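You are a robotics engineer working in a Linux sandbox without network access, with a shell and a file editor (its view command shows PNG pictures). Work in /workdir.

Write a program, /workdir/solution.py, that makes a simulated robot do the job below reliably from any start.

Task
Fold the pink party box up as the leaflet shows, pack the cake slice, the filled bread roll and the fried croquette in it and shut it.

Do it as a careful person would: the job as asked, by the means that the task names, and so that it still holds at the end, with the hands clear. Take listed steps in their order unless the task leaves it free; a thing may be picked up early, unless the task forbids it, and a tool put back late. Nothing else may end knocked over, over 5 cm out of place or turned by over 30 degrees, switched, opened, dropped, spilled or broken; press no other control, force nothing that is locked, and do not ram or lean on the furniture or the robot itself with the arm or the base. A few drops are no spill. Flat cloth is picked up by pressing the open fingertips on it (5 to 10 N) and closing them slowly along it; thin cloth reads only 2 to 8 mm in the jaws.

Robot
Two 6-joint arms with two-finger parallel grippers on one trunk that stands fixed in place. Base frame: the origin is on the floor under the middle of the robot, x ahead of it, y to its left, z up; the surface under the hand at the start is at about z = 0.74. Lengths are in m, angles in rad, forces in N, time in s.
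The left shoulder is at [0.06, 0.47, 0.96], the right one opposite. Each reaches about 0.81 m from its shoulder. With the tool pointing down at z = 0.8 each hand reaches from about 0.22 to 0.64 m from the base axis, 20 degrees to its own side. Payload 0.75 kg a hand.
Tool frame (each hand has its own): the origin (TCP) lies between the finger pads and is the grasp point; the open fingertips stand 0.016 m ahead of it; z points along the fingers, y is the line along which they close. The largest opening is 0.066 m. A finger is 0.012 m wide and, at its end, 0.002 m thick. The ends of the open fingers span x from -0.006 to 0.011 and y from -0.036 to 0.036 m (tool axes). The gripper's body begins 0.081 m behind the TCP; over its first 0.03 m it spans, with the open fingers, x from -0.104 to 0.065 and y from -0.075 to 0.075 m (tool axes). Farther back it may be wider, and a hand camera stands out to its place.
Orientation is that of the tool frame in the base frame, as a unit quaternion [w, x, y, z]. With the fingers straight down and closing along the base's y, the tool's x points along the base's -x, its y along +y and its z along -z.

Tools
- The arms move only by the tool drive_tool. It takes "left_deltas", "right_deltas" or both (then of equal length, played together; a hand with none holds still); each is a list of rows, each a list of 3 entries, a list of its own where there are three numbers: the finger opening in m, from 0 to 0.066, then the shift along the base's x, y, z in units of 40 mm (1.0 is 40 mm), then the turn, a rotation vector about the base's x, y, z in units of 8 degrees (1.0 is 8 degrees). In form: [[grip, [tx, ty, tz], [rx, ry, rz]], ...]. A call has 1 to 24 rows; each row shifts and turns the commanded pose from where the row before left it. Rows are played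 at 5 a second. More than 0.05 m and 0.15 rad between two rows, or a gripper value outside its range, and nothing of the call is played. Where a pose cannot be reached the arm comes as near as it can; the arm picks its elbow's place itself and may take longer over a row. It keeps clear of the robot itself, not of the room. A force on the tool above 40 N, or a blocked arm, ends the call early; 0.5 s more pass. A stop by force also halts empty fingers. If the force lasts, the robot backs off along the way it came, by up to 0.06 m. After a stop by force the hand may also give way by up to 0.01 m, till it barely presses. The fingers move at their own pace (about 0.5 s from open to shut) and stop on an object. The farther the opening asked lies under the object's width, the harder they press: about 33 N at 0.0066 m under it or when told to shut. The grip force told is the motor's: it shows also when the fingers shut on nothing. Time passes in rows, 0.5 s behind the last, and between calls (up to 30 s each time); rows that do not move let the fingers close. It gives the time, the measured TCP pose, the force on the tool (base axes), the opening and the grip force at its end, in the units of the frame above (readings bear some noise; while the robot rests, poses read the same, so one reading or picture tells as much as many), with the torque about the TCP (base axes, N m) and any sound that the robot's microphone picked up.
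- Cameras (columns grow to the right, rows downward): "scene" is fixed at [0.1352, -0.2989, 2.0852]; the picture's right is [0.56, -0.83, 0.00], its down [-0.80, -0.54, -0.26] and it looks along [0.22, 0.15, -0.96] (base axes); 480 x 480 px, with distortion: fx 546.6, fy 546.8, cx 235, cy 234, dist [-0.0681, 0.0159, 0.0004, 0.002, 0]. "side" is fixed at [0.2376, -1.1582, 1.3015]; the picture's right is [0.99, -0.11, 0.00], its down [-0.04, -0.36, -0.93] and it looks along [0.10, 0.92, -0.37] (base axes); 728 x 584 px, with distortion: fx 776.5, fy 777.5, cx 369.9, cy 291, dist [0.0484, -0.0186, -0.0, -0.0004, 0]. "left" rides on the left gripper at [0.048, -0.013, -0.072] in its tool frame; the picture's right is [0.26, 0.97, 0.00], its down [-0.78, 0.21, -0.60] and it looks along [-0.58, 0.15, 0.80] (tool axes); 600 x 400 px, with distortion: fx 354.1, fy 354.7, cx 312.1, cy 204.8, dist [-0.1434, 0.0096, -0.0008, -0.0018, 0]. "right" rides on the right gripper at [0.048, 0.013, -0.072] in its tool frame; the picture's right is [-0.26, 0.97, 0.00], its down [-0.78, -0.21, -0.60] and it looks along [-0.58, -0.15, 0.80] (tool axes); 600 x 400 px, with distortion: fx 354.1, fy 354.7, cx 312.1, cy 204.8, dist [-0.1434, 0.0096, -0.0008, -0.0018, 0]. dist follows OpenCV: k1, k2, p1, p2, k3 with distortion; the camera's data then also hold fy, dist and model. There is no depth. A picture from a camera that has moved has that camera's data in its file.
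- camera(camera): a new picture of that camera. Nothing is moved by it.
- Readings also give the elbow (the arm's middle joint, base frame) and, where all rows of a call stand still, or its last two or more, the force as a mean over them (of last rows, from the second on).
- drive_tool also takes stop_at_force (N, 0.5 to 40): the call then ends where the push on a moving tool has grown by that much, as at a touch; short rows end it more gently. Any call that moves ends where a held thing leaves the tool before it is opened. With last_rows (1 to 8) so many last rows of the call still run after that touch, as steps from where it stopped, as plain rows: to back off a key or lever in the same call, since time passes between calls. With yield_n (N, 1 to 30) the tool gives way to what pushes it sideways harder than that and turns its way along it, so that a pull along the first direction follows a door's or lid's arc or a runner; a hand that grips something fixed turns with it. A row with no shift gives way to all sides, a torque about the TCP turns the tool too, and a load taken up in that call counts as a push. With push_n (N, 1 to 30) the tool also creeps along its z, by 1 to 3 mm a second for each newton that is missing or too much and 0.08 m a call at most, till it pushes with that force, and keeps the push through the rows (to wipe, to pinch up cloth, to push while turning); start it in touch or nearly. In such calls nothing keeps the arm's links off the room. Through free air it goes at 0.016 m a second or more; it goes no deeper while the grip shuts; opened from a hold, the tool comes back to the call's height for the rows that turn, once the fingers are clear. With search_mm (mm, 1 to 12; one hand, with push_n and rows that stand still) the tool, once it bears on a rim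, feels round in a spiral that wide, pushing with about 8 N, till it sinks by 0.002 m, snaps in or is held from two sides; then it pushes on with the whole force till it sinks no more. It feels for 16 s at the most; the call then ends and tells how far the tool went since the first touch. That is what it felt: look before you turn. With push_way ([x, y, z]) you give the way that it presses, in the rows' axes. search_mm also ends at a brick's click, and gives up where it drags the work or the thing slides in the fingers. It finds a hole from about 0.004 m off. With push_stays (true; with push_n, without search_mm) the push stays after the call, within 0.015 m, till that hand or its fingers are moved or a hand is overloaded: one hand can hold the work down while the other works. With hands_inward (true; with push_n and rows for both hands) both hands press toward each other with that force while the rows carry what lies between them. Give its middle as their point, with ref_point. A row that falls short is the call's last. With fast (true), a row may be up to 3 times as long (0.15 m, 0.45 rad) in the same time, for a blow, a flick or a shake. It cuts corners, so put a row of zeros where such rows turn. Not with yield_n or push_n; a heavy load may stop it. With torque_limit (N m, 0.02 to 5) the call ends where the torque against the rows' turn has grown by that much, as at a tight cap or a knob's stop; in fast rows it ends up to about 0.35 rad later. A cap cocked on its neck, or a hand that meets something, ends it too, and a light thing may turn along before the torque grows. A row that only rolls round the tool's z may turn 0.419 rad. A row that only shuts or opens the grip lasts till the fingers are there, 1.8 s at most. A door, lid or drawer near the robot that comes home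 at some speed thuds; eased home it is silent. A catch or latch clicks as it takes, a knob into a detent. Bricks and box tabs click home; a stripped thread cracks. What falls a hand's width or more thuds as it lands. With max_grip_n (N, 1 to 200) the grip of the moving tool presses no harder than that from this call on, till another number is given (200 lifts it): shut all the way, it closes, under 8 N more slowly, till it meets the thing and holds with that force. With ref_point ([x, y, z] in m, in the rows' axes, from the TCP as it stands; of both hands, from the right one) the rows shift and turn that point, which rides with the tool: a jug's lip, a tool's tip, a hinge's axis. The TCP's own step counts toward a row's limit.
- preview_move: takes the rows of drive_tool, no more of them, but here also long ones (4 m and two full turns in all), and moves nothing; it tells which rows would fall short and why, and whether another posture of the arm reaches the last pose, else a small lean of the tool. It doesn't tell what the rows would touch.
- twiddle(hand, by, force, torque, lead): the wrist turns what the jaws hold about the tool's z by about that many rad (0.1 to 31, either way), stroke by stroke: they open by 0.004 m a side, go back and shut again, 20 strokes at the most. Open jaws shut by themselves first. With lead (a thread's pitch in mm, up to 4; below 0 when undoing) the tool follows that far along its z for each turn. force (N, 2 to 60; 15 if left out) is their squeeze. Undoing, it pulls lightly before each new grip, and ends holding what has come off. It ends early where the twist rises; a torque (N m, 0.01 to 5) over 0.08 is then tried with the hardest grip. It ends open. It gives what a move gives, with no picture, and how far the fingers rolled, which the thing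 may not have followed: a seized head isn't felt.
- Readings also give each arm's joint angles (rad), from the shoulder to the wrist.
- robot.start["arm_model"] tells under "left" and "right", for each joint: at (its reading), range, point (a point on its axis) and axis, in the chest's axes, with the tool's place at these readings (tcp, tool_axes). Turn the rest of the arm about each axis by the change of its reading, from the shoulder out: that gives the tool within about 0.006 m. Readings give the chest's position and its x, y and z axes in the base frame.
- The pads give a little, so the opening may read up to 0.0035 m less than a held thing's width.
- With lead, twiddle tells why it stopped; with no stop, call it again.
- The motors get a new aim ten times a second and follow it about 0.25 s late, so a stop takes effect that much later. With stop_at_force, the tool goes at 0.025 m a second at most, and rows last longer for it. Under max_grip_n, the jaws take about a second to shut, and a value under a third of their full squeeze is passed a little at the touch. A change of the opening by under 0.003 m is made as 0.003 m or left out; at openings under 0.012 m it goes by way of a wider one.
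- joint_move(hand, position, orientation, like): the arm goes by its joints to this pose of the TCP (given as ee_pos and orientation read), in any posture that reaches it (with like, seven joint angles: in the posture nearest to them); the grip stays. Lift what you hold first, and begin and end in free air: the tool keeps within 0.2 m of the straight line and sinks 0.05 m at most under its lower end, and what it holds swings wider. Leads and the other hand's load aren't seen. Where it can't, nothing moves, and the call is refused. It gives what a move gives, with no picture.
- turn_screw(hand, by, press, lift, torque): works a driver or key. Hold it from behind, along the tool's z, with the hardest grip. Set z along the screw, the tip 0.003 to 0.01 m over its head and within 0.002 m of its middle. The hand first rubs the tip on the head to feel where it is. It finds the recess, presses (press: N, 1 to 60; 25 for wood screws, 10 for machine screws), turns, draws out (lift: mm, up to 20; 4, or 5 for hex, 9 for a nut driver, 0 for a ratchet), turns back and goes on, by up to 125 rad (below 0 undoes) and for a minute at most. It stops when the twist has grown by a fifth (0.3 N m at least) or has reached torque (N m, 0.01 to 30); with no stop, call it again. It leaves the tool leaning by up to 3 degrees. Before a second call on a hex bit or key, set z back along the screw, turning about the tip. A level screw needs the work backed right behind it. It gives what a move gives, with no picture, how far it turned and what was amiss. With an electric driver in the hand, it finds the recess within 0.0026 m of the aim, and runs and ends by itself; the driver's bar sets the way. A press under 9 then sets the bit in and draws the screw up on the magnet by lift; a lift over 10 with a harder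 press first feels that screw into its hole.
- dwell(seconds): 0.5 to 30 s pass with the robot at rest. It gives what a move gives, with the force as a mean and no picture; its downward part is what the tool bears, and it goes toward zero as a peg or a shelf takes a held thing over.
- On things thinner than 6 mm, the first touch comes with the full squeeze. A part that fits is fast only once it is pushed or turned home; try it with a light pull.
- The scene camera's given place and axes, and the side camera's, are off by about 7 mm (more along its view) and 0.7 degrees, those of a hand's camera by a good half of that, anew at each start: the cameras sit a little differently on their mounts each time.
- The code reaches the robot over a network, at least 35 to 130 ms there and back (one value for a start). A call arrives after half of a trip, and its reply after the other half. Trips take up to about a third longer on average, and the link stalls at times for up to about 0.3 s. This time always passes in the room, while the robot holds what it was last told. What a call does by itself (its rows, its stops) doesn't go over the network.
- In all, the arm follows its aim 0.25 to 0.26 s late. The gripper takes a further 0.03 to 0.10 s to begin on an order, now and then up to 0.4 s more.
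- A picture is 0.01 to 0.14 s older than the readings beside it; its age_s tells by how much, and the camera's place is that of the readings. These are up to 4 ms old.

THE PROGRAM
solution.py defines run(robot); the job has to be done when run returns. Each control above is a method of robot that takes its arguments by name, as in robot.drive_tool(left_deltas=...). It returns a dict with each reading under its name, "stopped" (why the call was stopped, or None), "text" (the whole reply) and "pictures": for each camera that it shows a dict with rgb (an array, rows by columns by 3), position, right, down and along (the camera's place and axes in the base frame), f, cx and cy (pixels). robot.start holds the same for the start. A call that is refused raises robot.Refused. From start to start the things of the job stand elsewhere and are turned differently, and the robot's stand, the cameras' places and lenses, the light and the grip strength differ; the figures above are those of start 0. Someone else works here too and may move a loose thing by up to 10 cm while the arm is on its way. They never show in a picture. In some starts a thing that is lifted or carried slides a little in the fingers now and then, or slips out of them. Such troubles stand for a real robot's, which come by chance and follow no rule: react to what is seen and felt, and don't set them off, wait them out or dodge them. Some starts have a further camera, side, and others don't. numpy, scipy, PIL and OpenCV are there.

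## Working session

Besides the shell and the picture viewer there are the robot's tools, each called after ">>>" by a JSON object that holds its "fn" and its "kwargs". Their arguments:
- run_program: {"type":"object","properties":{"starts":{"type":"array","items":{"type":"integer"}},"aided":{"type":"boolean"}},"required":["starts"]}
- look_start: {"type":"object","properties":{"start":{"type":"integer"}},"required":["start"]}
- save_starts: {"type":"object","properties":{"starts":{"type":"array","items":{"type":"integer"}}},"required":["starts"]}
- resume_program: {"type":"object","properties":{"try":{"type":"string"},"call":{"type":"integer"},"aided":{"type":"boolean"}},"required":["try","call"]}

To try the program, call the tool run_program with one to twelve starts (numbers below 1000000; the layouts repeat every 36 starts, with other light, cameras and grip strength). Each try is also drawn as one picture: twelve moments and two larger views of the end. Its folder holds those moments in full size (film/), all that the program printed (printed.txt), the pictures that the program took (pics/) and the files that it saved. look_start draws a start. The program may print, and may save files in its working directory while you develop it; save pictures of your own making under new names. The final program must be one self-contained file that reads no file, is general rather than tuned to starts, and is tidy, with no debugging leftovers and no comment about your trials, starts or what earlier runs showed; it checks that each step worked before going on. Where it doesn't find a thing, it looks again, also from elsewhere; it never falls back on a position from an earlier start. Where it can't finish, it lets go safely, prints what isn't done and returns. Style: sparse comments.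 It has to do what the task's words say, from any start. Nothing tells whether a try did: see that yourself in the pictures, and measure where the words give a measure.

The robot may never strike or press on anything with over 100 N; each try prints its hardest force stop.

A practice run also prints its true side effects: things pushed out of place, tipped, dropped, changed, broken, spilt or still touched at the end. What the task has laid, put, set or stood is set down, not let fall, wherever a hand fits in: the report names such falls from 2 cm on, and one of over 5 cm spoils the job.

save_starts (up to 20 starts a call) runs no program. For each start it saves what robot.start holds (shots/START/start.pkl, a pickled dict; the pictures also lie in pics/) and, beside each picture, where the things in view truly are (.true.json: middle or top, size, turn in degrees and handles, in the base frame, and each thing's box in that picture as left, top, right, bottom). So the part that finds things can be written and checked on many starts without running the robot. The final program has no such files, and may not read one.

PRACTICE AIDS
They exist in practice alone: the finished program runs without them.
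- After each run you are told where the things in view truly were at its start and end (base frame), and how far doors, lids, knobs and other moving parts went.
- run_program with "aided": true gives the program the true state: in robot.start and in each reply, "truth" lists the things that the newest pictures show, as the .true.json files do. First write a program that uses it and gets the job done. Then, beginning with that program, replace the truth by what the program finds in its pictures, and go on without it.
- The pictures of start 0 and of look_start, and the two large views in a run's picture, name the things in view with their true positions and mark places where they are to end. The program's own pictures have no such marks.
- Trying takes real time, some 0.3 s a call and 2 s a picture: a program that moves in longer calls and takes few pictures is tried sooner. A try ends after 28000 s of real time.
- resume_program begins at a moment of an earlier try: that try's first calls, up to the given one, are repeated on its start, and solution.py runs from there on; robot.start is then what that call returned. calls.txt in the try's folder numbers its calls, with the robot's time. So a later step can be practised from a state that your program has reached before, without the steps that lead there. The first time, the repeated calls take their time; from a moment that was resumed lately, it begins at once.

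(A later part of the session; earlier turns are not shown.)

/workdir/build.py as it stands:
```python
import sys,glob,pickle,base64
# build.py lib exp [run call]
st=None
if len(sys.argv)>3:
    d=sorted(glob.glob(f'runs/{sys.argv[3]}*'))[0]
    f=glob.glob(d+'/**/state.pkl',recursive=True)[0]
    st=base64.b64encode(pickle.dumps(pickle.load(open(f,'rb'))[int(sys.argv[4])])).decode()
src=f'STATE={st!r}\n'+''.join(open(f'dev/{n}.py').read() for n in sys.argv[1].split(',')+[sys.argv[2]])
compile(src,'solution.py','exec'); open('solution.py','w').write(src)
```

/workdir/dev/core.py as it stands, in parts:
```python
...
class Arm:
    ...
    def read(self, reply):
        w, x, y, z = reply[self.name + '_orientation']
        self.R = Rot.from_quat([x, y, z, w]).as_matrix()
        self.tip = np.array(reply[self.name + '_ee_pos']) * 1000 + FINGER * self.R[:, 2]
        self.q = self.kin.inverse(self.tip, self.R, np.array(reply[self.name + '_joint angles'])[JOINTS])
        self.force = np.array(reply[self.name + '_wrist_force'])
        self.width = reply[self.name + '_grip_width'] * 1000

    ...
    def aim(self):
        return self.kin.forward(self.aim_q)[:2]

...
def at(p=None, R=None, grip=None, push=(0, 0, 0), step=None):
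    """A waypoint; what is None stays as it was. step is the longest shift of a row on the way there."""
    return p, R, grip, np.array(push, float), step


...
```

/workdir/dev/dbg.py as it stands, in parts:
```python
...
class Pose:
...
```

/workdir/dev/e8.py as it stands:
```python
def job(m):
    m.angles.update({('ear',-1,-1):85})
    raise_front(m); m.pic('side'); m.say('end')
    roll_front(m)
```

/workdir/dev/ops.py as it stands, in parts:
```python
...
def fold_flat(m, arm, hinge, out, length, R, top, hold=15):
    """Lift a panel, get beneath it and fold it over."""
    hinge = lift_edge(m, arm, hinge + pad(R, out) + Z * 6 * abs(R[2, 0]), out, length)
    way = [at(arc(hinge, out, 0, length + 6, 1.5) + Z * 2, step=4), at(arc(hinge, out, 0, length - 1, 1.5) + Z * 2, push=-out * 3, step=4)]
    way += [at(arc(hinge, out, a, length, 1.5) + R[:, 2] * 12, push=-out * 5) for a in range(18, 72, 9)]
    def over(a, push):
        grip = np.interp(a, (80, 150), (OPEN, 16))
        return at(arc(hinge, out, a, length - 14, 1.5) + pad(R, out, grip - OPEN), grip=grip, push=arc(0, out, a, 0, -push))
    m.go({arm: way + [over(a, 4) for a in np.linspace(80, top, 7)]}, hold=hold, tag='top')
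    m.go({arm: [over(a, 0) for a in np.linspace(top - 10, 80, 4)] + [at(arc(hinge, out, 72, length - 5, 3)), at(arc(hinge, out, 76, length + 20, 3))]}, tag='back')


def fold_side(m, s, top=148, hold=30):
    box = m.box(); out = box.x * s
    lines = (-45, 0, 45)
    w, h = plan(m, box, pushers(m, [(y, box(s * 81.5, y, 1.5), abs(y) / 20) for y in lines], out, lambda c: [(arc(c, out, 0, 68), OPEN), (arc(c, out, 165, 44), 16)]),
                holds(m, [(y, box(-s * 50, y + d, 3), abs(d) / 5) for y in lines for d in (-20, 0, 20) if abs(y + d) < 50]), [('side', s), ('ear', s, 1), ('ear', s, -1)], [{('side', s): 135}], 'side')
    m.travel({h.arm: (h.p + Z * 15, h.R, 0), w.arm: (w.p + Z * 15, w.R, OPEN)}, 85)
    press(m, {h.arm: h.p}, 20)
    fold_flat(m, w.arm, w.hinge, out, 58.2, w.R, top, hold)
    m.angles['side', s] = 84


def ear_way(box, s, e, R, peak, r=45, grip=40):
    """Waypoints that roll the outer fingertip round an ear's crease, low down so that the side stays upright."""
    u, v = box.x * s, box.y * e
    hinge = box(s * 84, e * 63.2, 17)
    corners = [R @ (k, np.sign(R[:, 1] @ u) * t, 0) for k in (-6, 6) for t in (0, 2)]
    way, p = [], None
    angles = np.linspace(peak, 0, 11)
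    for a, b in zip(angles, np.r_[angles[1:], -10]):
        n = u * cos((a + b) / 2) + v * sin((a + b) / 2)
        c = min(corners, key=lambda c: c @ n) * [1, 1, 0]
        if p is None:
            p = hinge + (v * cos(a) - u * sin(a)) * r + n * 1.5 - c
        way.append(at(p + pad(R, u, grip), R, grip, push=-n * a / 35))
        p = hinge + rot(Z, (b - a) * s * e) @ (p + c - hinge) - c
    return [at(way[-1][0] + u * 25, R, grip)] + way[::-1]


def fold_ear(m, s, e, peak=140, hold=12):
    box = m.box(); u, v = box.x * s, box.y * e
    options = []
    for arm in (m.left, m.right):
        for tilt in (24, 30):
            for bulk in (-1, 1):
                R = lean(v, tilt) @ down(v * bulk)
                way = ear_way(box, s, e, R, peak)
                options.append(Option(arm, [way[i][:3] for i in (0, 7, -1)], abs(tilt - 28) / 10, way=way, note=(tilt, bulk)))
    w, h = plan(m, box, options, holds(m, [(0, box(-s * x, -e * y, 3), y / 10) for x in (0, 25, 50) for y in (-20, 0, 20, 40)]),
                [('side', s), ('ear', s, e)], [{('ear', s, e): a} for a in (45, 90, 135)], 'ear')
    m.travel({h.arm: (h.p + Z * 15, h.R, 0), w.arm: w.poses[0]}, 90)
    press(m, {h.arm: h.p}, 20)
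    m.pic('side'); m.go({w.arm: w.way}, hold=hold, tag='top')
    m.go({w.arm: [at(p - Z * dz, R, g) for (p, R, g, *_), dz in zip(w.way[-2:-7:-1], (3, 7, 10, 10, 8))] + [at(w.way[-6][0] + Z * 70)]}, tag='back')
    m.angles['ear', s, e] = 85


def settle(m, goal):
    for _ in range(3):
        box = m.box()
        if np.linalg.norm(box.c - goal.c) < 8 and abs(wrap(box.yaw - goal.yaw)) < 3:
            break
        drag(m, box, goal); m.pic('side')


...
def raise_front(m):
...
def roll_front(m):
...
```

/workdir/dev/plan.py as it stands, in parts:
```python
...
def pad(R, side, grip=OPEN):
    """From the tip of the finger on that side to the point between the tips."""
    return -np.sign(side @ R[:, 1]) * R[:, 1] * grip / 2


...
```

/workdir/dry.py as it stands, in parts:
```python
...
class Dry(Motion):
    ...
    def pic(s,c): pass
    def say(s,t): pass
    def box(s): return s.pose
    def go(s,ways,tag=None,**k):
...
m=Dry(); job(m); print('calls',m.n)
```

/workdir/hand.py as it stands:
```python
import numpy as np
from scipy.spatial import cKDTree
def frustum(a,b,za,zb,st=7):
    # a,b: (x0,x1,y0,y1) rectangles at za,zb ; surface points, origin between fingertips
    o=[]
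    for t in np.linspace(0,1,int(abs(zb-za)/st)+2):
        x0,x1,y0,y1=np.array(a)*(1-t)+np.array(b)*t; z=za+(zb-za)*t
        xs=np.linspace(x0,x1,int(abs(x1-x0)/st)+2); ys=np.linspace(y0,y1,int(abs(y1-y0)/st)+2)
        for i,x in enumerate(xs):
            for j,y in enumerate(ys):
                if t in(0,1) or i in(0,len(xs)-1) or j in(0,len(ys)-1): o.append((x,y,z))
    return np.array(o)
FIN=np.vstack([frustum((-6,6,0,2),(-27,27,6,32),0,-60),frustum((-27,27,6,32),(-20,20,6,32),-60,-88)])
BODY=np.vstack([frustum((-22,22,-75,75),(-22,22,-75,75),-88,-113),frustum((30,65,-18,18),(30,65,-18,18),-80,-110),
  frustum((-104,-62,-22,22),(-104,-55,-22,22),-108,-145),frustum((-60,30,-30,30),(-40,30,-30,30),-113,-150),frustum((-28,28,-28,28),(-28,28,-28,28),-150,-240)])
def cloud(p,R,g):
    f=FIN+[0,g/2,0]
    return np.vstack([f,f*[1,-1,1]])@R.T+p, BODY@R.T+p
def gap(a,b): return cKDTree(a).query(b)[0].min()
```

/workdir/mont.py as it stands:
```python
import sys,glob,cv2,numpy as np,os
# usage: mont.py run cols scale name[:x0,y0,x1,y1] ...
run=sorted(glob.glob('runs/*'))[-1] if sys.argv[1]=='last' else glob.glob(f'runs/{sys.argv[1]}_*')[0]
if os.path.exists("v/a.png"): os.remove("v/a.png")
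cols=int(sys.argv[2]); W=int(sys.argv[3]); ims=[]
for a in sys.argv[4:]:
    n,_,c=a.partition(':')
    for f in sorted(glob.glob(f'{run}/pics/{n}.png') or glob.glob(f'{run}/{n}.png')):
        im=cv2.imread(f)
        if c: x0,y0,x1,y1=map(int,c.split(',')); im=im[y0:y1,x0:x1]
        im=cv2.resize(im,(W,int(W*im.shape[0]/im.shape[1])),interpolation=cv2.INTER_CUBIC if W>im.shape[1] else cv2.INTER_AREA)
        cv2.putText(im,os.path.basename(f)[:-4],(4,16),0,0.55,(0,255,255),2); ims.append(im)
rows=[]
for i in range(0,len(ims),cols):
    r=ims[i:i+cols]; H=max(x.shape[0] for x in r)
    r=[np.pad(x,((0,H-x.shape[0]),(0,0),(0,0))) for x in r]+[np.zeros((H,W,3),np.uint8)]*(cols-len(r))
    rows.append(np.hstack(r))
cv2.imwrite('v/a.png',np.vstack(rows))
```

View /workdir/v/a.png

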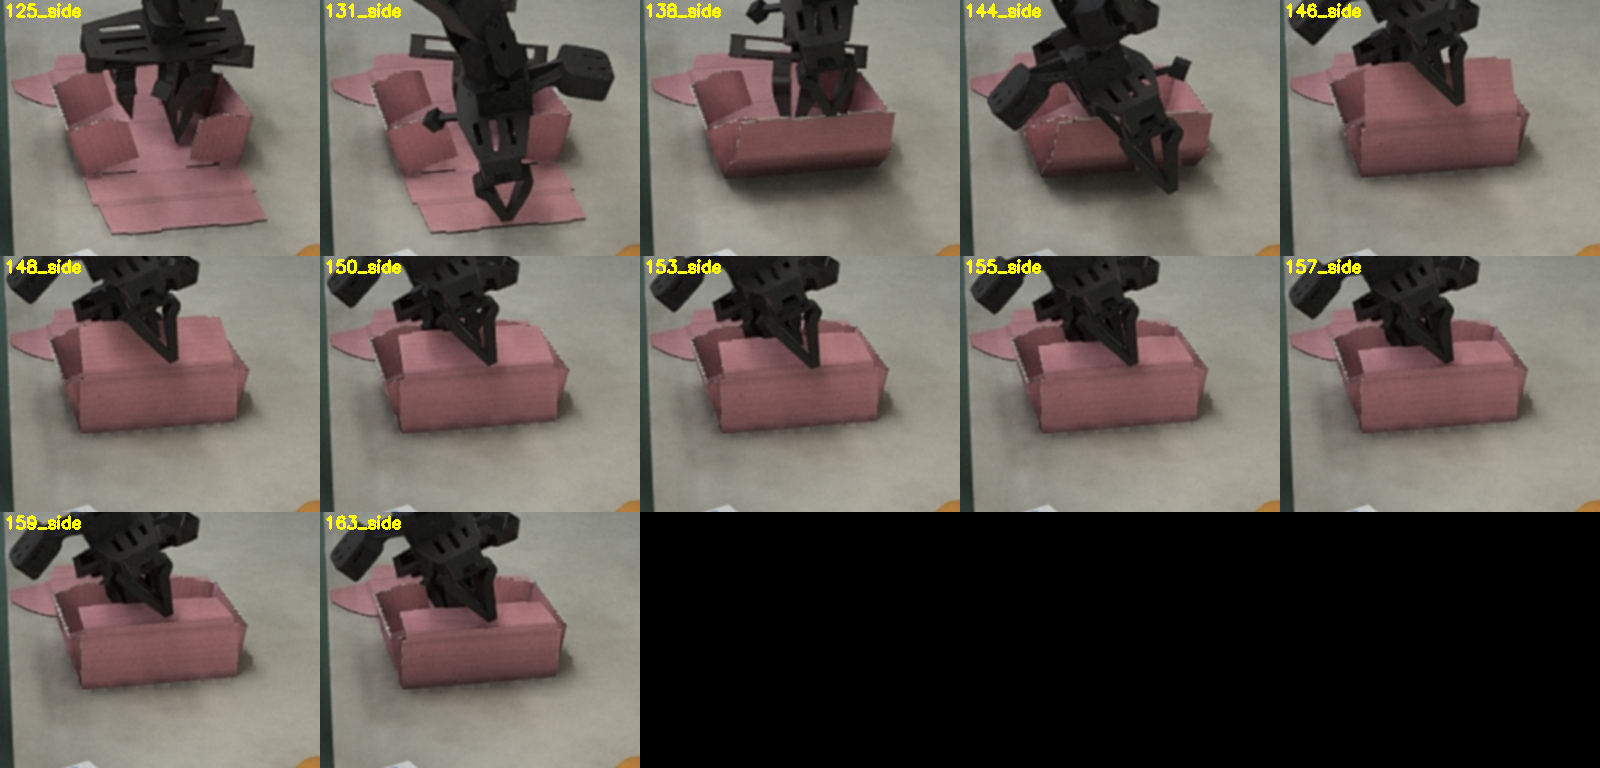

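```bash
cd /workdir; python3 - <<'E'
s=open('dev/ops.py').read()
s=s.replace("[over(a, 4) for a in np.linspace(80, top, 7)]}, hold=hold","[over(a, np.interp(a, (140, 170), (4, 11))) for a in np.linspace(80, top, 9)]}, hold=hold")
s=s.replace("def fold_side(m, s, top=148, hold=30):","def fold_side(m, s, top=167, hold=30):").replace("m.angles['side', s] = 84","m.angles.update({('side', s): 90, ('ear', s, 1): -35, ('ear', s, -1): -35})")
s=s.replace("""    angles = np.linspace(peak, 0, 11)
    for a, b in zip(angles, np.r_[angles[1:], -10]):""","""    angles = np.linspace(peak, -45, 13)
    for a, b in zip(angles, np.r_[angles[1:], -55]):""").replace("push=-n * a / 35))","push=-n * (a + 30) / 40))")
s=s.replace("    return [at(way[-1][0] + u * 25, R, grip)] + way[::-1]","    return [at(way[-1][0] + u * 12 - v * 8, R, grip)] + way[::-1]").replace("for i in (0, 7, -1)], abs(tilt - 28)","for i in (0, 4, 9, -1)], abs(tilt - 28)")
s=s.replace("[at(p - Z * dz, R, g) for (p, R, g, *_), dz in zip(w.way[-2:-7:-1], (3, 7, 10, 10, 8))]","[at(p, R, g) for p, R, g, *_ in w.way[-2:-7:-1]]")
s=s.replace("    m.angles['ear', s, e] = 85\n","""    m.angles['ear', s, e] = 85
    if e < 0:
        p = box(s * 83, -25, 42) + pad(w.R, u, 40)
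        m.go({w.arm: [at(p + u * 28 + Z * 35), at(p + u * 28), at(p, push=-u * 2, step=8)]}, hold=2, tag='upright')
        m.go({w.arm: [at(p + u * 12, step=8), at(p + u * 12 + Z * 45)]}, tag='off')
""")
open('dev/ops.py','w').write(s)
open('dev/e8.py','w').write('''def job(m):
    m.pic('side')
    fold_side(m,1); m.pic('side'); m.say('end')
    settle(m,Pose(410,90,10))
    fold_side(m,-1); m.pic('side'); m.say('end')
    settle(m,Pose(390,60,3))
    for s,e in((1,1),(-1,1),(1,-1),(-1,-1)):
        fold_ear(m,s,e); m.pic('side'); m.say('end')
''')
E
python3 build.py core,model,dbg,plan,ops e8 029 25; cat dry.py dev/t.py
```

```text
import sys,pickle
from hand import *
STATE=None
for n in ['core','model','dbg']+sys.argv[1].split(',')+[sys.argv[2]]: exec(open(f'dev/{n}.py').read())
def boxcloud(pose,angles):
    o={}
    for n,(R,t) in panel_frames(angles).items():
        poly=np.array(PANELS[n][3],np.float32); lo,hi=poly.min(0),poly.max(0)
        g=[(x,y,1.5) for x in np.linspace(lo[0],hi[0],int((hi[0]-lo[0])/5)+2) for y in np.linspace(lo[1],hi[1],int((hi[1]-lo[1])/5)+2) if cv2.pointPolygonTest(poly,(float(x),float(y)),True)>-0.5]
        o[n]=(np.array(g)@R.T+t)@pose.R.T+pose.c
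    return o
class Dry(Motion):
    def __init__(s):
        st=pickle.load(open('shots/0/start.pkl','rb')); super().__init__(None,st); s.mem={}; s.n=0; s.angles={}; s.pose=Pose(*map(float,sys.argv[3:6])); s.strict=False; s.T={}
        for a in(s.left,s.right):
            a.read=lambda r,a=a:(setattr(a,'q',a.aim_q.copy()),setattr(a,'tip',a.aim()[0]),setattr(a,'R',a.aim()[1]),setattr(a,'width',a.grip))
            def row(p,R,g,f,a=a,old=a.row):
                r=old(p,R,g,f); a.trace.append((p,R,g,a.aim_q.copy())); return r
            a.row=row
    def drive(s,**k): return {'stopped':None,'text':''}
    def pic(s,c): pass
    def say(s,t): pass
    def box(s): return s.pose
    def go(s,ways,tag=None,**k):
        for a in(s.left,s.right): a.trace=[]
        super().go(ways,**k); s.n+=1
        n=max(len(a.trace) for a in(s.left,s.right))
        for a in(s.left,s.right): a.trace=a.trace or [(*a.aim(),a.grip,a.aim_q)]*n
        bc=boxcloud(s.pose,s.angles); names=[k for k,v in bc.items() for _ in v]; tree=cKDTree(np.vstack(list(bc.values())))
        hh=999; w={a:dict(tab=999,plat=999,lim=999,q5=999,reach=0,body=(999,''),fin=(999,''),far=0) for a in ways}
        for i in range(n):
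            c={a:cloud(*a.trace[i][:3]) for a in(s.left,s.right)}
            hh=min(hh,gap(*[np.vstack(v) for v in c.values()]))
            for a in ways:
                p,R,g,q=a.trace[i]; f,b=c[a]; d=w[a]; al=np.vstack([f,b])
                d['tab']=min(d['tab'],b[:,2].min()-TABLE); d['plat']=min(d['plat'],np.maximum(al[:,0]-184,al[:,2]-833).min())
                d['far']=max(d['far'],(al[:,0]-0.5*(al[:,2]-TABLE)).max())
                d['lim']=min(d['lim'],np.minimum(q-a.kin.range[:,0],a.kin.range[:,1]-q).min()/D); d['q5']=min(d['q5'],abs(q[4])/D); d['reach']=max(d['reach'],a.kin.reach(p,R))
                for key,pts in(('body',b),('fin',f[(f-p)@R[:,2]<-20])):
                    dd,ii=tree.query(pts); j=dd.argmin()
                    if dd[j]<d[key][0]: d[key]=(dd[j],names[ii[j]])
        o=[]
        if hh<20: o.append(f'HH={hh:.0f}')
        for a,d in w.items():
            for k,t in(('tab',25),('plat',15),('lim',10),('q5',20)):
                if d[k]<t: o.append(f'{a.name[0]}.{k}={d[k]:.0f}')
            if d['reach']>578: o.append(f"{a.name[0]}.reach={d['reach']:.0f}")
            if d['far']>515: o.append(f"{a.name[0]}.far={d['far']:.0f}")
            for k,t in(('body',15),('fin',6)):
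                if d[k][0]<t: o.append(f"{a.name[0]}.{k}={d[k][0]:.0f}{d[k][1]}")
        if o: print(s.n,tag,n,'rows',*o)
m=Dry(); job(m); print('calls',m.n)
def job(m):
    m.angles={('side',1):68,('side',-1):68}
    for s,e in (1,1),(-1,1),(1,-1),(-1,-1): fold_ear(m,s,e)
    raise_front(m); roll_front(m)
```

>>> {"fn": "resume_program", "kwargs": {"try": "029_start0", "call": 25, "aided": true}}

```text
start 0: the program ran to its end; ended at 243 s after 85 calls; force stops 0; side effects: cajita is still touched; picture: runs/040_start0/film.png
truly, at the start (base frame, m): pink party box middle [0.442, 0.023, 0.741], turned 6.0 degrees; cake slice middle [0.299, -0.232, 0.754], turned -64.0 degrees; pink party box inside top [0.442, 0.025, 0.743], turned 6.0 degrees; filled bread roll middle [0.508, -0.228, 0.754], turned -114.0 degrees; fried croquette middle [0.609, -0.286, 0.75], turned 136.0 degrees; pink party box left side middle [0.332, 0.012, 0.741], turned to -0.0 degrees (shut 90.0, open 0.0); pink party box inner wall middle [0.459, -0.136, 0.741], turned to -0.0 degrees (shut 90.0, open 0.0); pink party box left front ear middle [0.342, -0.08, 0.741], turned to -0.0 degrees (shut 90.0, open 0.0); pink party box left back ear middle [0.322, 0.104, 0.741], turned to 0.0 degrees (shut 90.0, open 0.0); pink party box wall top middle [0.455, -0.104, 0.741], turned to -0.0 degrees (shut 90.0, open 0.0); pink party box front wall middle [0.452, -0.072, 0.741], turned to -0.0 degrees (shut 90.0, open 0.0); pink party box back wall middle [0.432, 0.119, 0.741], turned to -0.0 degrees (shut 90.0, open 0.0); pink party box left lid wing middle [0.324, 0.201, 0.741], turned to 0.0 degrees (shut 90.0, open 0.0); pink party box lid middle [0.422, 0.209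, 0.741], turned to -0.0 degrees (shut 90.0, open 0.0); pink party box right side middle [0.552, 0.035, 0.741], turned to -0.0 degrees (shut 90.0, open 0.0); pink party box right front ear middle [0.562, -0.057, 0.741], turned to -0.0 degrees (shut 90.0, open 0.0)
truly, at the end (base frame, m): pink party box middle [0.389, 0.065, 0.741], turned 3.0 degrees; cake slice middle [0.299, -0.232, 0.754], turned -64.0 degrees; pink party box inside top [0.389, 0.067, 0.743], turned 3.0 degrees; filled bread roll middle [0.508, -0.228, 0.754], turned -114.0 degrees; fried croquette middle [0.609, -0.286, 0.75], turned 136.0 degrees; pink party box right side middle [0.469, 0.069, 0.771], turned to 91.9 degrees (shut 90.0, open 0.0); pink party box right back ear middle [0.436, 0.134, 0.769], turned to 84.7 degrees (shut 90.0, open 0.0); pink party box right front ear middle [0.444, 0.001, 0.769], turned to 82.3 degrees (shut 90.0, open 0.0); pink party box left side middle [0.309, 0.06, 0.771], turned to 91.9 degrees (shut 90.0, open 0.0); pink party box left front ear middle [0.342, -0.004, 0.769], turned to 85.0 degrees (shut 90.0, open 0.0); pink party box back wall middle [0.384, 0.161, 0.741], turned to 0.0 degrees (shut 90.0, open 0.0); pink party box left back ear middle [0.334, 0.127, 0.769], turned to 85.9 degrees (shut 90.0, open 0.0); pink party box front wall middle [0.394, -0.031, 0.741], turned to -0.0 degrees (shut 90.0, open 0.0); pink party box wall top middle [0.396, -0.063, 0.742], turned to 0.1 degrees (shut 90.0, open 0.0); pink party box inner wall middle [0.398, -0.095, 0.742], turned to -0.0 degrees (shut 90.0, open 0.0); pink party box lid middle [0.379, 0.251, 0.741], turned to -0.0 degrees (shut 90.0, open 0.0)
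truly, parts that move: pink party box left side turns from 90 (shut) to 0 (open) degrees: -0 at the start, -0 to 161.2 on the way, 91.9 at the end; pink party box inner wall turns from 90 (shut) to 0 (open) degrees: -0 at the start, -0 to -0 on the way, -0 at the end; pink party box left front ear turns from 90 (shut) to 0 (open) degrees: -0 at the start, -78.6 to 153.1 on the way, 85 at the end; pink party box left back ear turns from 90 (shut) to 0 (open) degrees: 0 at the start, -78.5 to 155 on the way, 85.9 at the end; pink party box wall top turns from 90 (shut) to 0 (open) degrees: -0 at the start, -0 to 0.1 on the way, 0.1 at the end; pink party box front wall turns from 90 (shut) to 0 (open) degrees: -0 at the start, -0 to 0.1 on the way, -0 at the end; pink party box back wall turns from 90 (shut) to 0 (open) degrees: -0 at the start, -0 to 0.2 on the way, 0 at the end; pink party box left lid wing turns from 90 (shut) to 0 (open) degrees: 0 at the start, 0 to 0 on the way, 0 at the end
ox=405,89,13
#48 press l: e=[0 0 0] F=[ 0  2 14] g=0 r: e=[0 0 0] F=[ 2  0 12] g=0 |  box=405,89,13
#49 drag l: e=[ 0 -2  0] F=[-1  1 13] g=0 r: e=[-1  0  0] F=[4 6 0] g=0 |  box=406,89,12
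#50 up l: e=[ 1 -2  0] F=[ 2 -1 -4] g=0 r: e=[ 2 -2  0] F=[ 1  1 -3] g=0 |  box=407,89,12
plan side right (0, 30, 12, 1) m=13(reach) left (0, -30, 34, 50) m=9(things) apart=26
#55 press l: e=[ 0  0 -1] F=[-4  4 23] g=0 | rs=92 box=407,88,12
#56 edge r: e=[ 5 -2  1] F=[-10  -3  -2] g=66 |  box=408,88,12
#57 lift r: e=[ 38 -12   8] F=[ 1 -2 -3] g=66 | ls=15 box=409,88,12
#58 drop r: e=[1 2 1] F=[1 2 3] g=66 |  box=409,88,12
#61 top r: e=[8 1 5] F=[-8 -7 17] g=17 | lbe=-78 lfe=-79 ls=161 box=410,90,12
#62 back r: e=[1 2 1] F=[ 6  7 -2] g=65 | lbe=-44 lfe=-44 ls=94 box=410,90,12
#63 end |  box=410,90,12
#67 press l: e=[0 0 0] F=[-1  0 12] g=0 r: e=[0 1 0] F=[-10  -9  12] g=0 |  box=406,93,12
#68 drag l: e=[2 1 0] F=[ 2 -3 10] g=0 r: e=[ 9 -2  1] F=[0 0 0] g=0 |  box=391,67,4
#69 up l: e=[3 0 1] F=[ 0 -1 -4] g=0 r: e=[12 -1  5] F=[ 4  5 -5] g=0 |  box=391,67,4
plan ear left (30, -1) m=20(wrist) right (0, 30, 22, 310) m=22(limit) apart=19
#74 press r: e=[0 0 0] F=[-6 -5 24] g=0 |  box=392,68,4
#77 top l: e=[ 5 -4  5] F=[-6  6  3] g=40 | rbe=154 rs=83 box=392,68,4
#78 back l: e=[0 0 0] F=[-1  0 -4] g=40 | rbe=85 box=392,68,4
#79 end |  box=392,68,4
plan ear left (24, -1) m=5(platform) right (0, 30, 34, 95) m=20(worked) apart=24
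#84 press r: e=[0 0 0] F=[-12 -12  27] g=0 |  box=392,65,4
#87 top l: e=[-5 -6  1] F=[-3  5  2] g=40 | lbe=155 ls=83 box=393,65,4
#88 back l: e=[ 0  1 -2] F=[-1  0 -4] g=40 | lbe=86 box=393,66,4
#89 end |  box=393,66,4
plan ear right (30, -1) m=9(limit) left (0, -30, 22, 310) m=13(things) apart=19
#93 press l: e=[ 0  0 -1] F=[-6  3 25] g=0 |  box=392,61,4
#96 top r: e=[2 5 6] F=[-8 -8  3] g=40 | rfe=148 rs=79 box=392,61,4
#97 back r: e=[ 1  1 -1] F=[-1 -2 -4] g=40 | rfe=83 box=392,61,4
#98 upright r: e=[-1  6  2] F=[16 14 -5] g=41 | rs=92 box=392,61,4
#99 off r: e=[1 2 4] F=[-1  0 -3] g=40 |  box=392,61,4
#100 end |  box=392,61,4
plan ear right (30, -1) m=13(things) left (0, -60, 22, 310) m=15(things) apart=20
#103 press l: e=[0 0 0] F=[-5  3 26] g=0 |  box=389,65,3
#106 top r: e=[-10  10   3] F=[-4 -7  3] g=40 | lfe=153 ls=74 box=389,65,3
#107 back r: e=[5 2 0] F=[ 0  1 -4] g=40 | lfe=85 ls=78 box=389,65,3
#108 upright r: e=[2 1 1] F=[-6 -5  3] g=41 | ls=92 box=389,65,3
#109 off r: e=[-1  5  0] F=[ 0  0 -4] g=40 |  box=389,65,3
#110 end |  box=389,65,3
```

```bash
cd /workdir; cat > dev/e8.py <<'E'
def job(m):
    m.angles.update({('ear',-1,-1):85})
    raise_front(m); m.pic('side'); m.say('end')
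    roll_front(m)
E
python3 build.py core,model,dbg,plan,ops e8 040 110
```

```text
(no output)
```

>>> {"fn": "resume_program", "kwargs": {"try": "040_start0", "call": 110, "aided": true}}

```text
start 0: the program ran to its end; ended at 299 s after 34 calls; force stops 0; side effects: cajita is still touched; cajita inner is still touched; cajita right back ear is still touched; picture: runs/041_start0/film.png
truly, at the start (base frame, m): pink party box middle [0.442, 0.023, 0.741], turned 6.0 degrees; cake slice middle [0.299, -0.232, 0.754], turned -64.0 degrees; pink party box inside top [0.442, 0.025, 0.743], turned 6.0 degrees; filled bread roll middle [0.508, -0.228, 0.754], turned -114.0 degrees; fried croquette middle [0.609, -0.286, 0.75], turned 136.0 degrees; pink party box left side middle [0.332, 0.012, 0.741], turned to -0.0 degrees (shut 90.0, open 0.0); pink party box inner wall middle [0.459, -0.136, 0.741], turned to -0.0 degrees (shut 90.0, open 0.0); pink party box left front ear middle [0.342, -0.08, 0.741], turned to -0.0 degrees (shut 90.0, open 0.0); pink party box left back ear middle [0.322, 0.104, 0.741], turned to 0.0 degrees (shut 90.0, open 0.0); pink party box wall top middle [0.455, -0.104, 0.741], turned to -0.0 degrees (shut 90.0, open 0.0); pink party box front wall middle [0.452, -0.072, 0.741], turned to -0.0 degrees (shut 90.0, open 0.0); pink party box back wall middle [0.432, 0.119, 0.741], turned to -0.0 degrees (shut 90.0, open 0.0); pink party box left lid wing middle [0.324, 0.201, 0.741], turned to 0.0 degrees (shut 90.0, open 0.0); pink party box lid middle [0.422, 0.209, 0.741], turned to -0.0 degrees (shut 90.0, open 0.0); pink party box right side middle [0.552, 0.035, 0.741], turned to -0.0 degrees (shut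 90.0, open 0.0); pink party box right front ear middle [0.562, -0.057, 0.741], turned to -0.0 degrees (shut 90.0, open 0.0)
truly, at the end (base frame, m): pink party box middle [0.389, 0.069, 0.741], turned 3.0 degrees; cake slice middle [0.299, -0.232, 0.754], turned -64.0 degrees; pink party box inside top [0.389, 0.07, 0.743], turned 3.0 degrees; filled bread roll middle [0.508, -0.228, 0.754], turned -114.0 degrees; fried croquette middle [0.609, -0.286, 0.75], turned 136.0 degrees; pink party box front wall middle [0.392, 0.001, 0.771], turned to 88.8 degrees (shut 90.0, open 0.0); pink party box wall top middle [0.392, 0.004, 0.799], turned to 93.4 degrees (shut 90.0, open 0.0); pink party box inner wall middle [0.391, 0.02, 0.773], turned to 63.3 degrees (shut 90.0, open 0.0); pink party box back wall middle [0.384, 0.164, 0.741], turned to 0.0 degrees (shut 90.0, open 0.0); pink party box right back ear middle [0.438, 0.136, 0.77], turned to 86.6 degrees (shut 90.0, open 0.0); pink party box right front ear middle [0.444, 0.008, 0.77], turned to 89.5 degrees (shut 90.0, open 0.0); pink party box left back ear middle [0.334, 0.131, 0.77], turned to 85.8 degrees (shut 90.0, open 0.0); pink party box right side middle [0.47, 0.072, 0.771], turned to 90.0 degrees (shut 90.0, open 0.0); pink party box left side middle [0.307, 0.065, 0.771], turned to 90.0 degrees (shut 90.0, open 0.0); pink party box lid middle [0.38, 0.255, 0.742], turned to -0.0 degrees (shut 90.0, open 0.0); pink party box right lid wing middle [0.478, 0.262, 0.742], turned to 0.0 degrees (shut 90.0, open 0.0)
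truly, parts that move: pink party box left side turns from 90 (shut) to 0 (open) degrees: -0 at the start, -0 to 161.2 on the way, 90 at the end; pink party box inner wall turns from 90 (shut) to 0 (open) degrees: -0 at the start, -0 to 67.5 on the way, 63.3 at the end; pink party box left front ear turns from 90 (shut) to 0 (open) degrees: -0 at the start, -78.6 to 153.1 on the way, 89.5 at the end; pink party box left back ear turns from 90 (shut) to 0 (open) degrees: 0 at the start, -78.5 to 155 on the way, 85.8 at the end; pink party box wall top turns from 90 (shut) to 0 (open) degrees: -0 at the start, -0 to 97.2 on the way, 93.4 at the end; pink party box front wall turns from 90 (shut) to 0 (open) degrees: -0 at the start, -0 to 90.5 on the way, 88.8 at the end; pink party box back wall turns from 90 (shut) to 0 (open) degrees: -0 at the start, -0 to 0.2 on the way, 0 at the end; pink party box left lid wing turns from 90 (shut) to 0 (open) degrees: 0 at the start, 0 to 0 on the way, 0 at the end
plan front right (0, -10, 17, 1) m=15(wrist) left (0, -60, 22, 310) m=17(things) apart=8
#114 press l: e=[ 0  0 -1] F=[-9  8 26] g=0 | lbe=86 lfe=85 ls=92 rbe=85 rfe=82 rs=92 box=387,67,3
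#116 edge r: e=[ 3 -1  3] F=[ -1 -12  -1] g=66 |  box=388,68,3
#117 lift r: e=[-1 10  9] F=[ 1 -4 -3] g=66 | iw=12 wt=10 box=388,68,3
#118 drop r: e=[ 3 -2 -1] F=[0 2 2] g=66 | iw=9 wt=7 box=388,68,3
#119 top r: e=[1 0 3] F=[ -4 -11   0] g=66 | fw=85 iw=22 lfe=89 ls=89 rfe=89 rs=87 wt=21 box=388,68,3
#120 back r: e=[ 5 -2  0] F=[ 6  8 -2] g=66 | fw=40 iw=12 lfe=85 rfe=83 wt=10 box=388,68,3
#121 end |  box=388,68,3
plan roll right (-20, -1) m=7(worked) left (0, -30, 34, 265) m=2(things) apart=31
#125 press l: e=[0 0 0] F=[-3  3 23] g=0 |  box=389,69,3
#127 roll5 r: e=[-3  2 -3] F=[-5 -9  1] g=66 | fw=81 iw=16 lfe=89 rfe=88 wt=15 box=389,69,3
#129 roll7 r: e=[-2  0 -2] F=[ -6 -10   3] g=66 | fw=90 iw=28 rfe=91 wt=30 box=389,69,3
#131 roll8 r: e=[-1 -1 -5] F=[ -5 -11   4] g=61 | wt=53 box=389,69,3
#133 roll9 r: e=[ 0 -2 -4] F=[ -4 -10   5] g=65 | rfe=94 wt=70 box=389,69,3
#135 roll10 r: e=[ 1 -1 -2] F=[-4 -9  4] g=52 | lfe=91 rs=89 wt=84 box=389,69,3
#137 roll12 r: e=[ 6 -2  3] F=[0 0 8] g=35 | iw=41 rbe=87 rfe=90 wt=97 box=389,69,3
#139 roll14 r: e=[8 0 7] F=[4 8 4] g=20 | fw=89 iw=65 box=389,69,3
#141 squeeze r: e=[7 2 1] F=[ 7 13 -7] g=20 | wt=95 box=389,69,3
#142 squeeze r: e=[7 2 1] F=[ 8 14 -6] g=20 | iw=68 box=389,69,3
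#143 open r: e=[6 0 1] F=[ 6 11 -4] g=30 | iw=63 wt=93 box=389,69,3
#144  |  box=389,69,3
```

```bash
cd /workdir; cat > dev/e8.py <<'E'
def job(m):
    box=m.box(); a=m.right
    m.pic('right'); m.pic('left')
    m.go({a:[at(grip=32)]},tag='open')
    m.go({a:[at(box(0,-68+16,14),step=6)]},tag='low')
    m.pic('right')
    for f in (15,22,30,200):
        m.go({a:[at(box(0,-63,14),grip=0)]},hold=8,max_grip_n=f,tag=f'sq{f}'); print(m.last['right_grip_force'])
        if a.width<13: break
    m.pic('right'); m.pic('side')
    m.go({a:[at(grip=30)]},hold=3,max_grip_n=200,tag='open')
    m.go({a:[at(a.tip+Z*70)]},tag='up'); m.pic('right'); m.pic('side'); m.say('')
E
python3 build.py core,model,dbg,plan,ops e8 041 144
```

```text
(no output)
```

>>> {"fn": "resume_program", "kwargs": {"try": "041_start0", "call": 144, "aided": true}}

```text
start 0: the program ran to its end; ended at 303 s after 7 calls; force stops 0; side effects: cajita is still touched; cajita front is still touched; cajita inner is still touched; cajita right back ear is still touched; picture: runs/042_start0/film.png
truly, at the start (base frame, m): pink party box middle [0.442, 0.023, 0.741], turned 6.0 degrees; cake slice middle [0.299, -0.232, 0.754], turned -64.0 degrees; pink party box inside top [0.442, 0.025, 0.743], turned 6.0 degrees; filled bread roll middle [0.508, -0.228, 0.754], turned -114.0 degrees; fried croquette middle [0.609, -0.286, 0.75], turned 136.0 degrees; pink party box left side middle [0.332, 0.012, 0.741], turned to -0.0 degrees (shut 90.0, open 0.0); pink party box inner wall middle [0.459, -0.136, 0.741], turned to -0.0 degrees (shut 90.0, open 0.0); pink party box left front ear middle [0.342, -0.08, 0.741], turned to -0.0 degrees (shut 90.0, open 0.0); pink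 party box left back ear middle [0.322, 0.104, 0.741], turned to 0.0 degrees (shut 90.0, open 0.0); pink party box wall top middle [0.455, -0.104, 0.741], turned to -0.0 degrees (shut 90.0, open 0.0); pink party box front wall middle [0.452, -0.072, 0.741], turned to -0.0 degrees (shut 90.0, open 0.0); pink party box back wall middle [0.432, 0.119, 0.741], turned to -0.0 degrees (shut 90.0, open 0.0); pink party box left lid wing middle [0.324, 0.201, 0.741], turned to 0.0 degrees (shut 90.0, open 0.0); pink party box lid middle [0.422, 0.209, 0.741], turned to -0.0 degrees (shut 90.0, open 0.0); pink party box right side middle [0.552, 0.035, 0.741], turned to -0.0 degrees (shut 90.0, open 0.0); pink party box right front ear middle [0.562, -0.057, 0.741], turned to -0.0 degrees (shut 90.0, open 0.0)
truly, at the end (base frame, m): pink party box middle [0.389, 0.069, 0.741], turned 3.0 degrees; cake slice middle [0.299, -0.232, 0.754], turned -64.0 degrees; pink party box inside top [0.389, 0.07, 0.743], turned 3.0 degrees; filled bread roll middle [0.508, -0.228, 0.754], turned -114.0 degrees; fried croquette middle [0.609, -0.286, 0.75], turned 136.0 degrees; pink party box inner wall middle [0.391, 0.017, 0.772], turned to 69.8 degrees (shut 90.0, open 0.0); pink party box front wall middle [0.392, 0.001, 0.771], turned to 89.0 degrees (shut 90.0, open 0.0); pink party box wall top middle [0.392, 0.005, 0.799], turned to 92.4 degrees (shut 90.0, open 0.0); pink party box back wall middle [0.384, 0.164, 0.742], turned to 0.0 degrees (shut 90.0, open 0.0); pink party box right back ear middle [0.438, 0.136, 0.77], turned to 86.7 degrees (shut 90.0, open 0.0); pink party box left back ear middle [0.334, 0.131, 0.77], turned to 85.8 degrees (shut 90.0, open 0.0); pink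 party box left side middle [0.308, 0.065, 0.771], turned to 90.0 degrees (shut 90.0, open 0.0); pink party box right side middle [0.47, 0.072, 0.771], turned to 90.0 degrees (shut 90.0, open 0.0); pink party box lid middle [0.38, 0.255, 0.742], turned to -0.0 degrees (shut 90.0, open 0.0); pink party box right lid wing middle [0.478, 0.262, 0.742], turned to 0.0 degrees (shut 90.0, open 0.0); pink party box left lid wing middle [0.282, 0.253, 0.742], turned to 0.0 degrees (shut 90.0, open 0.0)
truly, parts that move: pink party box left side turns from 90 (shut) to 0 (open) degrees: -0 at the start, -0 to 91.9 on the way, 90 at the end; pink party box inner wall turns from 90 (shut) to 0 (open) degrees: -0 at the start, -0 to 69.8 on the way, 69.8 at the end; pink party box left front ear turns from 90 (shut) to 0 (open) degrees: -0 at the start, -0 to 90.7 on the way, 89.5 at the end; pink party box left back ear turns from 90 (shut) to 0 (open) degrees: 0 at the start, 0 to 85.9 on the way, 85.8 at the end; pink party box wall top turns from 90 (shut) to 0 (open) degrees: -0 at the start, -0 to 97.2 on the way, 92.4 at the end; pink party box front wall turns from 90 (shut) to 0 (open) degrees: -0 at the start, -0 to 90.5 on the way, 89 at the end; pink party box back wall turns from 90 (shut) to 0 (open) degrees: -0 at the start, -0 to -0 on the way, 0 at the end; pink party box left lid wing turns from 90 (shut) to 0 (open) degrees: 0 at the start, 0 to 0 on the way, 0 at the end
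#147 open r: e=[ 6 -1  2] F=[ 2  6 -3] g=33 | fw=89 iw=61 lbe=86 ls=90 rbe=87 rfe=90 rs=90 wt=93 box=389,69,3
#148 low r: e=[ 5 -4  3] F=[ -6 -16   6] g=32 | fw=90 iw=58 wt=95 box=389,69,3
#150 !! stopped in row 4 (right hand): the held thing left the tool; the commanded pose is now the measured one
stopped in sq15
```

```bash
cd /workdir; ls runs/042_start0/pics | tail -16
```

```text
183_side.json
183_side.png
184_right.json
184_right.png
185_left.json
185_left.png
188_right.json
188_right.png
190_side.json
190_side.png
```

```bash
cd /workdir; python3 mont.py last 3 530 '184_right' '185_left' '188_right' '183_side:290,240,490,400' '190_side:290,240,490,400'
```

```text
(no output)
```

View /workdir/v/a.png

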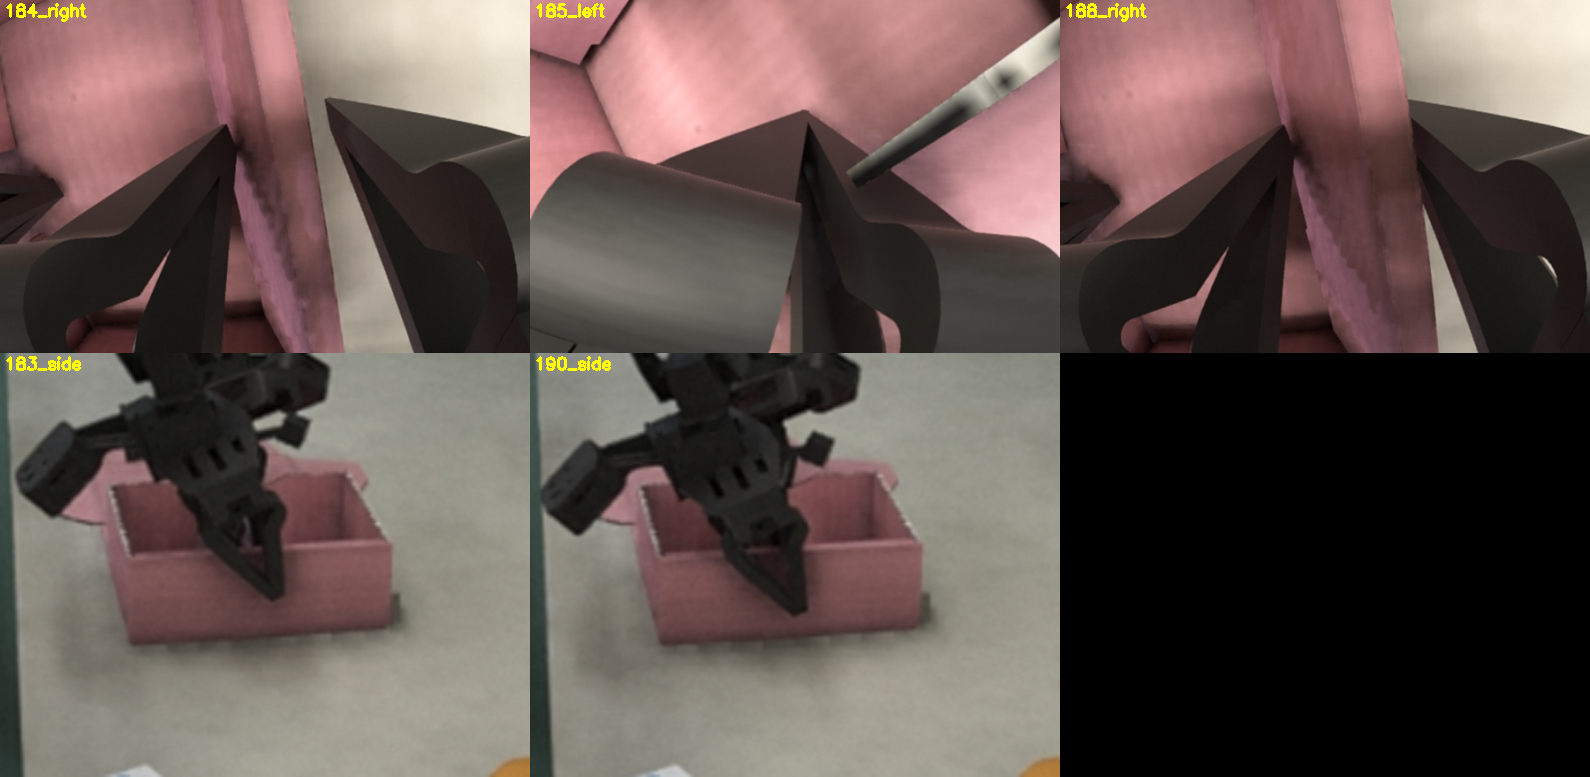

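```bash
cd /workdir; cat > dev/e8.py <<'E'
def job(m):
    box=m.box(); a=m.right; m.strict=False
    m.go({a:[at(box(0,-59,14),step=6)]},tag='low')
    for f in (15,22,30,200):
        m.go({a:[at(grip=0)]},hold=8,max_grip_n=f,tag=f'sq{f}'); print(m.last['right_grip_force'])
        if a.width<13: break
    m.pic('right'); m.pic('side')
    m.go({a:[at(grip=30)]},hold=3,max_grip_n=200,tag='open')
    m.go({a:[at(a.tip+Z*70)]},tag='up'); m.pic('right'); m.pic('side'); m.say('')
E
python3 build.py core,model,dbg,plan,ops e8 042 148
```

```text
(no output)
```

>>> {"fn": "resume_program", "kwargs": {"try": "042_start0", "call": 148, "aided": true}}

```text
start 0: the program ran to its end; ended at 314 s after 10 calls; force stops 0; side effects: cajita is still touched; cajita right back ear is still touched; picture: runs/043_start0/film.png
truly, at the start (base frame, m): pink party box middle [0.442, 0.023, 0.741], turned 6.0 degrees; cake slice middle [0.299, -0.232, 0.754], turned -64.0 degrees; pink party box inside top [0.442, 0.025, 0.743], turned 6.0 degrees; filled bread roll middle [0.508, -0.228, 0.754], turned -114.0 degrees; fried croquette middle [0.609, -0.286, 0.75], turned 136.0 degrees; pink party box left side middle [0.332, 0.012, 0.741], turned to -0.0 degrees (shut 90.0, open 0.0); pink party box inner wall middle [0.459, -0.136, 0.741], turned to -0.0 degrees (shut 90.0, open 0.0); pink party box left front ear middle [0.342, -0.08, 0.741], turned to -0.0 degrees (shut 90.0, open 0.0); pink party box left back ear middle [0.322, 0.104, 0.741], turned to 0.0 degrees (shut 90.0, open 0.0); pink party box wall top middle [0.455, -0.104, 0.741], turned to -0.0 degrees (shut 90.0, open 0.0); pink party box front wall middle [0.452, -0.072,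 0.741], turned to -0.0 degrees (shut 90.0, open 0.0); pink party box back wall middle [0.432, 0.119, 0.741], turned to -0.0 degrees (shut 90.0, open 0.0); pink party box left lid wing middle [0.324, 0.201, 0.741], turned to 0.0 degrees (shut 90.0, open 0.0); pink party box lid middle [0.422, 0.209, 0.741], turned to -0.0 degrees (shut 90.0, open 0.0); pink party box right side middle [0.552, 0.035, 0.741], turned to -0.0 degrees (shut 90.0, open 0.0); pink party box right front ear middle [0.562, -0.057, 0.741], turned to -0.0 degrees (shut 90.0, open 0.0)
truly, at the end (base frame, m): pink party box middle [0.39, 0.069, 0.741], turned 3.0 degrees; cake slice middle [0.299, -0.232, 0.754], turned -64.0 degrees; pink party box inside top [0.39, 0.071, 0.743], turned 3.0 degrees; filled bread roll middle [0.508, -0.228, 0.754], turned -114.0 degrees; fried croquette middle [0.609, -0.286, 0.75], turned 136.0 degrees; pink party box wall top middle [0.394, 0.006, 0.801], turned to 69.5 degrees (shut 90.0, open 0.0); pink party box back wall middle [0.385, 0.165, 0.742], turned to 0.0 degrees (shut 90.0, open 0.0); pink party box right back ear middle [0.438, 0.137, 0.771], turned to 87.0 degrees (shut 90.0, open 0.0); pink party box left back ear middle [0.334, 0.131, 0.77], turned to 85.8 degrees (shut 90.0, open 0.0); pink party box inner wall middle [0.394, 0.01, 0.773], turned to 109.0 degrees (shut 90.0, open 0.0); pink party box front wall middle [0.394, 0.003, 0.771], turned to 89.8 degrees (shut 90.0, open 0.0); pink party box right side middle [0.472, 0.074, 0.771], turned to 90.0 degrees (shut 90.0, open 0.0); pink party box left side middle [0.309, 0.064, 0.771], turned to 90.0 degrees (shut 90.0, open 0.0); pink party box lid middle [0.379, 0.255, 0.742],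 turned to -0.0 degrees (shut 90.0, open 0.0); pink party box right lid wing middle [0.477, 0.264, 0.742], turned to 0.0 degrees (shut 90.0, open 0.0); pink party box left lid wing middle [0.281, 0.252, 0.742], turned to 0.0 degrees (shut 90.0, open 0.0)
truly, parts that move: pink party box left side turns from 90 (shut) to 0 (open) degrees: -0 at the start, -0 to 90 on the way, 90 at the end; pink party box inner wall turns from 90 (shut) to 0 (open) degrees: -0 at the start, -0 to 110.3 on the way, 109 at the end; pink party box left front ear turns from 90 (shut) to 0 (open) degrees: -0 at the start, -0 to -0 on the way, -0 at the end; pink party box left back ear turns from 90 (shut) to 0 (open) degrees: 0 at the start, 0 to 85.8 on the way, 85.8 at the end; pink party box wall top turns from 90 (shut) to 0 (open) degrees: -0 at the start, -0 to 96 on the way, 69.5 at the end; pink party box front wall turns from 90 (shut) to 0 (open) degrees: -0 at the start, -0 to 90.4 on the way, 89.8 at the end; pink party box back wall turns from 90 (shut) to 0 (open) degrees: -0 at the start, -0 to -0 on the way, 0 at the end; pink party box left lid wing turns from 90 (shut) to 0 (open) degrees: 0 at the start, 0 to 0 on the way, 0 at the end
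#149 low r: e=[4 1 2] F=[ 7 12 -3] g=31 | fw=89 iw=59 lbe=86 ls=90 rbe=87 rs=90 wt=96 box=389,69,3
#150 sq15 r: e=[ 4 -2  2] F=[2 6 0] g=23 | iw=71 wt=92 box=389,69,3
13.2
#151 sq22 r: e=[ 5 -4  2] F=[2 6 1] g=18 | fw=90 iw=94 wt=75 box=389,68,3
16.8
#152 sq30 r: e=[ 7 -7  2] F=[0 2 0] g=8 | iw=110 wt=70 box=390,69,3
26.8
#155 open r: e=[ 7 -5  2] F=[ 0  1 -2] g=30 |  box=390,69,3
#156 up r: e=[ 5 -2 -2] F=[ 0  0 -3] g=30 |  box=390,69,3
#158  |  box=390,69,3
```

```bash
cd /workdir; cat > dev/e8.py <<'E'
def job(m):
    box=m.box(); a=m.right; m.strict=False
    print([k for k in m.robot.start if k!='truth']); 
    R=a.aim()[1]
    m.go({a:[at(box(0,-30,85))]},tag='look'); m.pic('right')
    m.go({a:[at(box(0,-63,80),grip=0)]},hold=2,tag='over',free=True)
    for f in (5,10,15,22):
        m.go({a:[at(box(0,-63,63),push=-Z*f,step=5)]},hold=2,tag=f'press{f}')
    print(m.last['text'])
    m.go({a:[at(box(0,-63,85))]},tag='up'); m.go({a:[at(box(0,-30,85),grip=30)]},tag='look'); m.pic('right'); m.pic('side'); m.say('')
E
python3 build.py core,model,dbg,plan,ops e8 043 158
```

```text
(no output)
```

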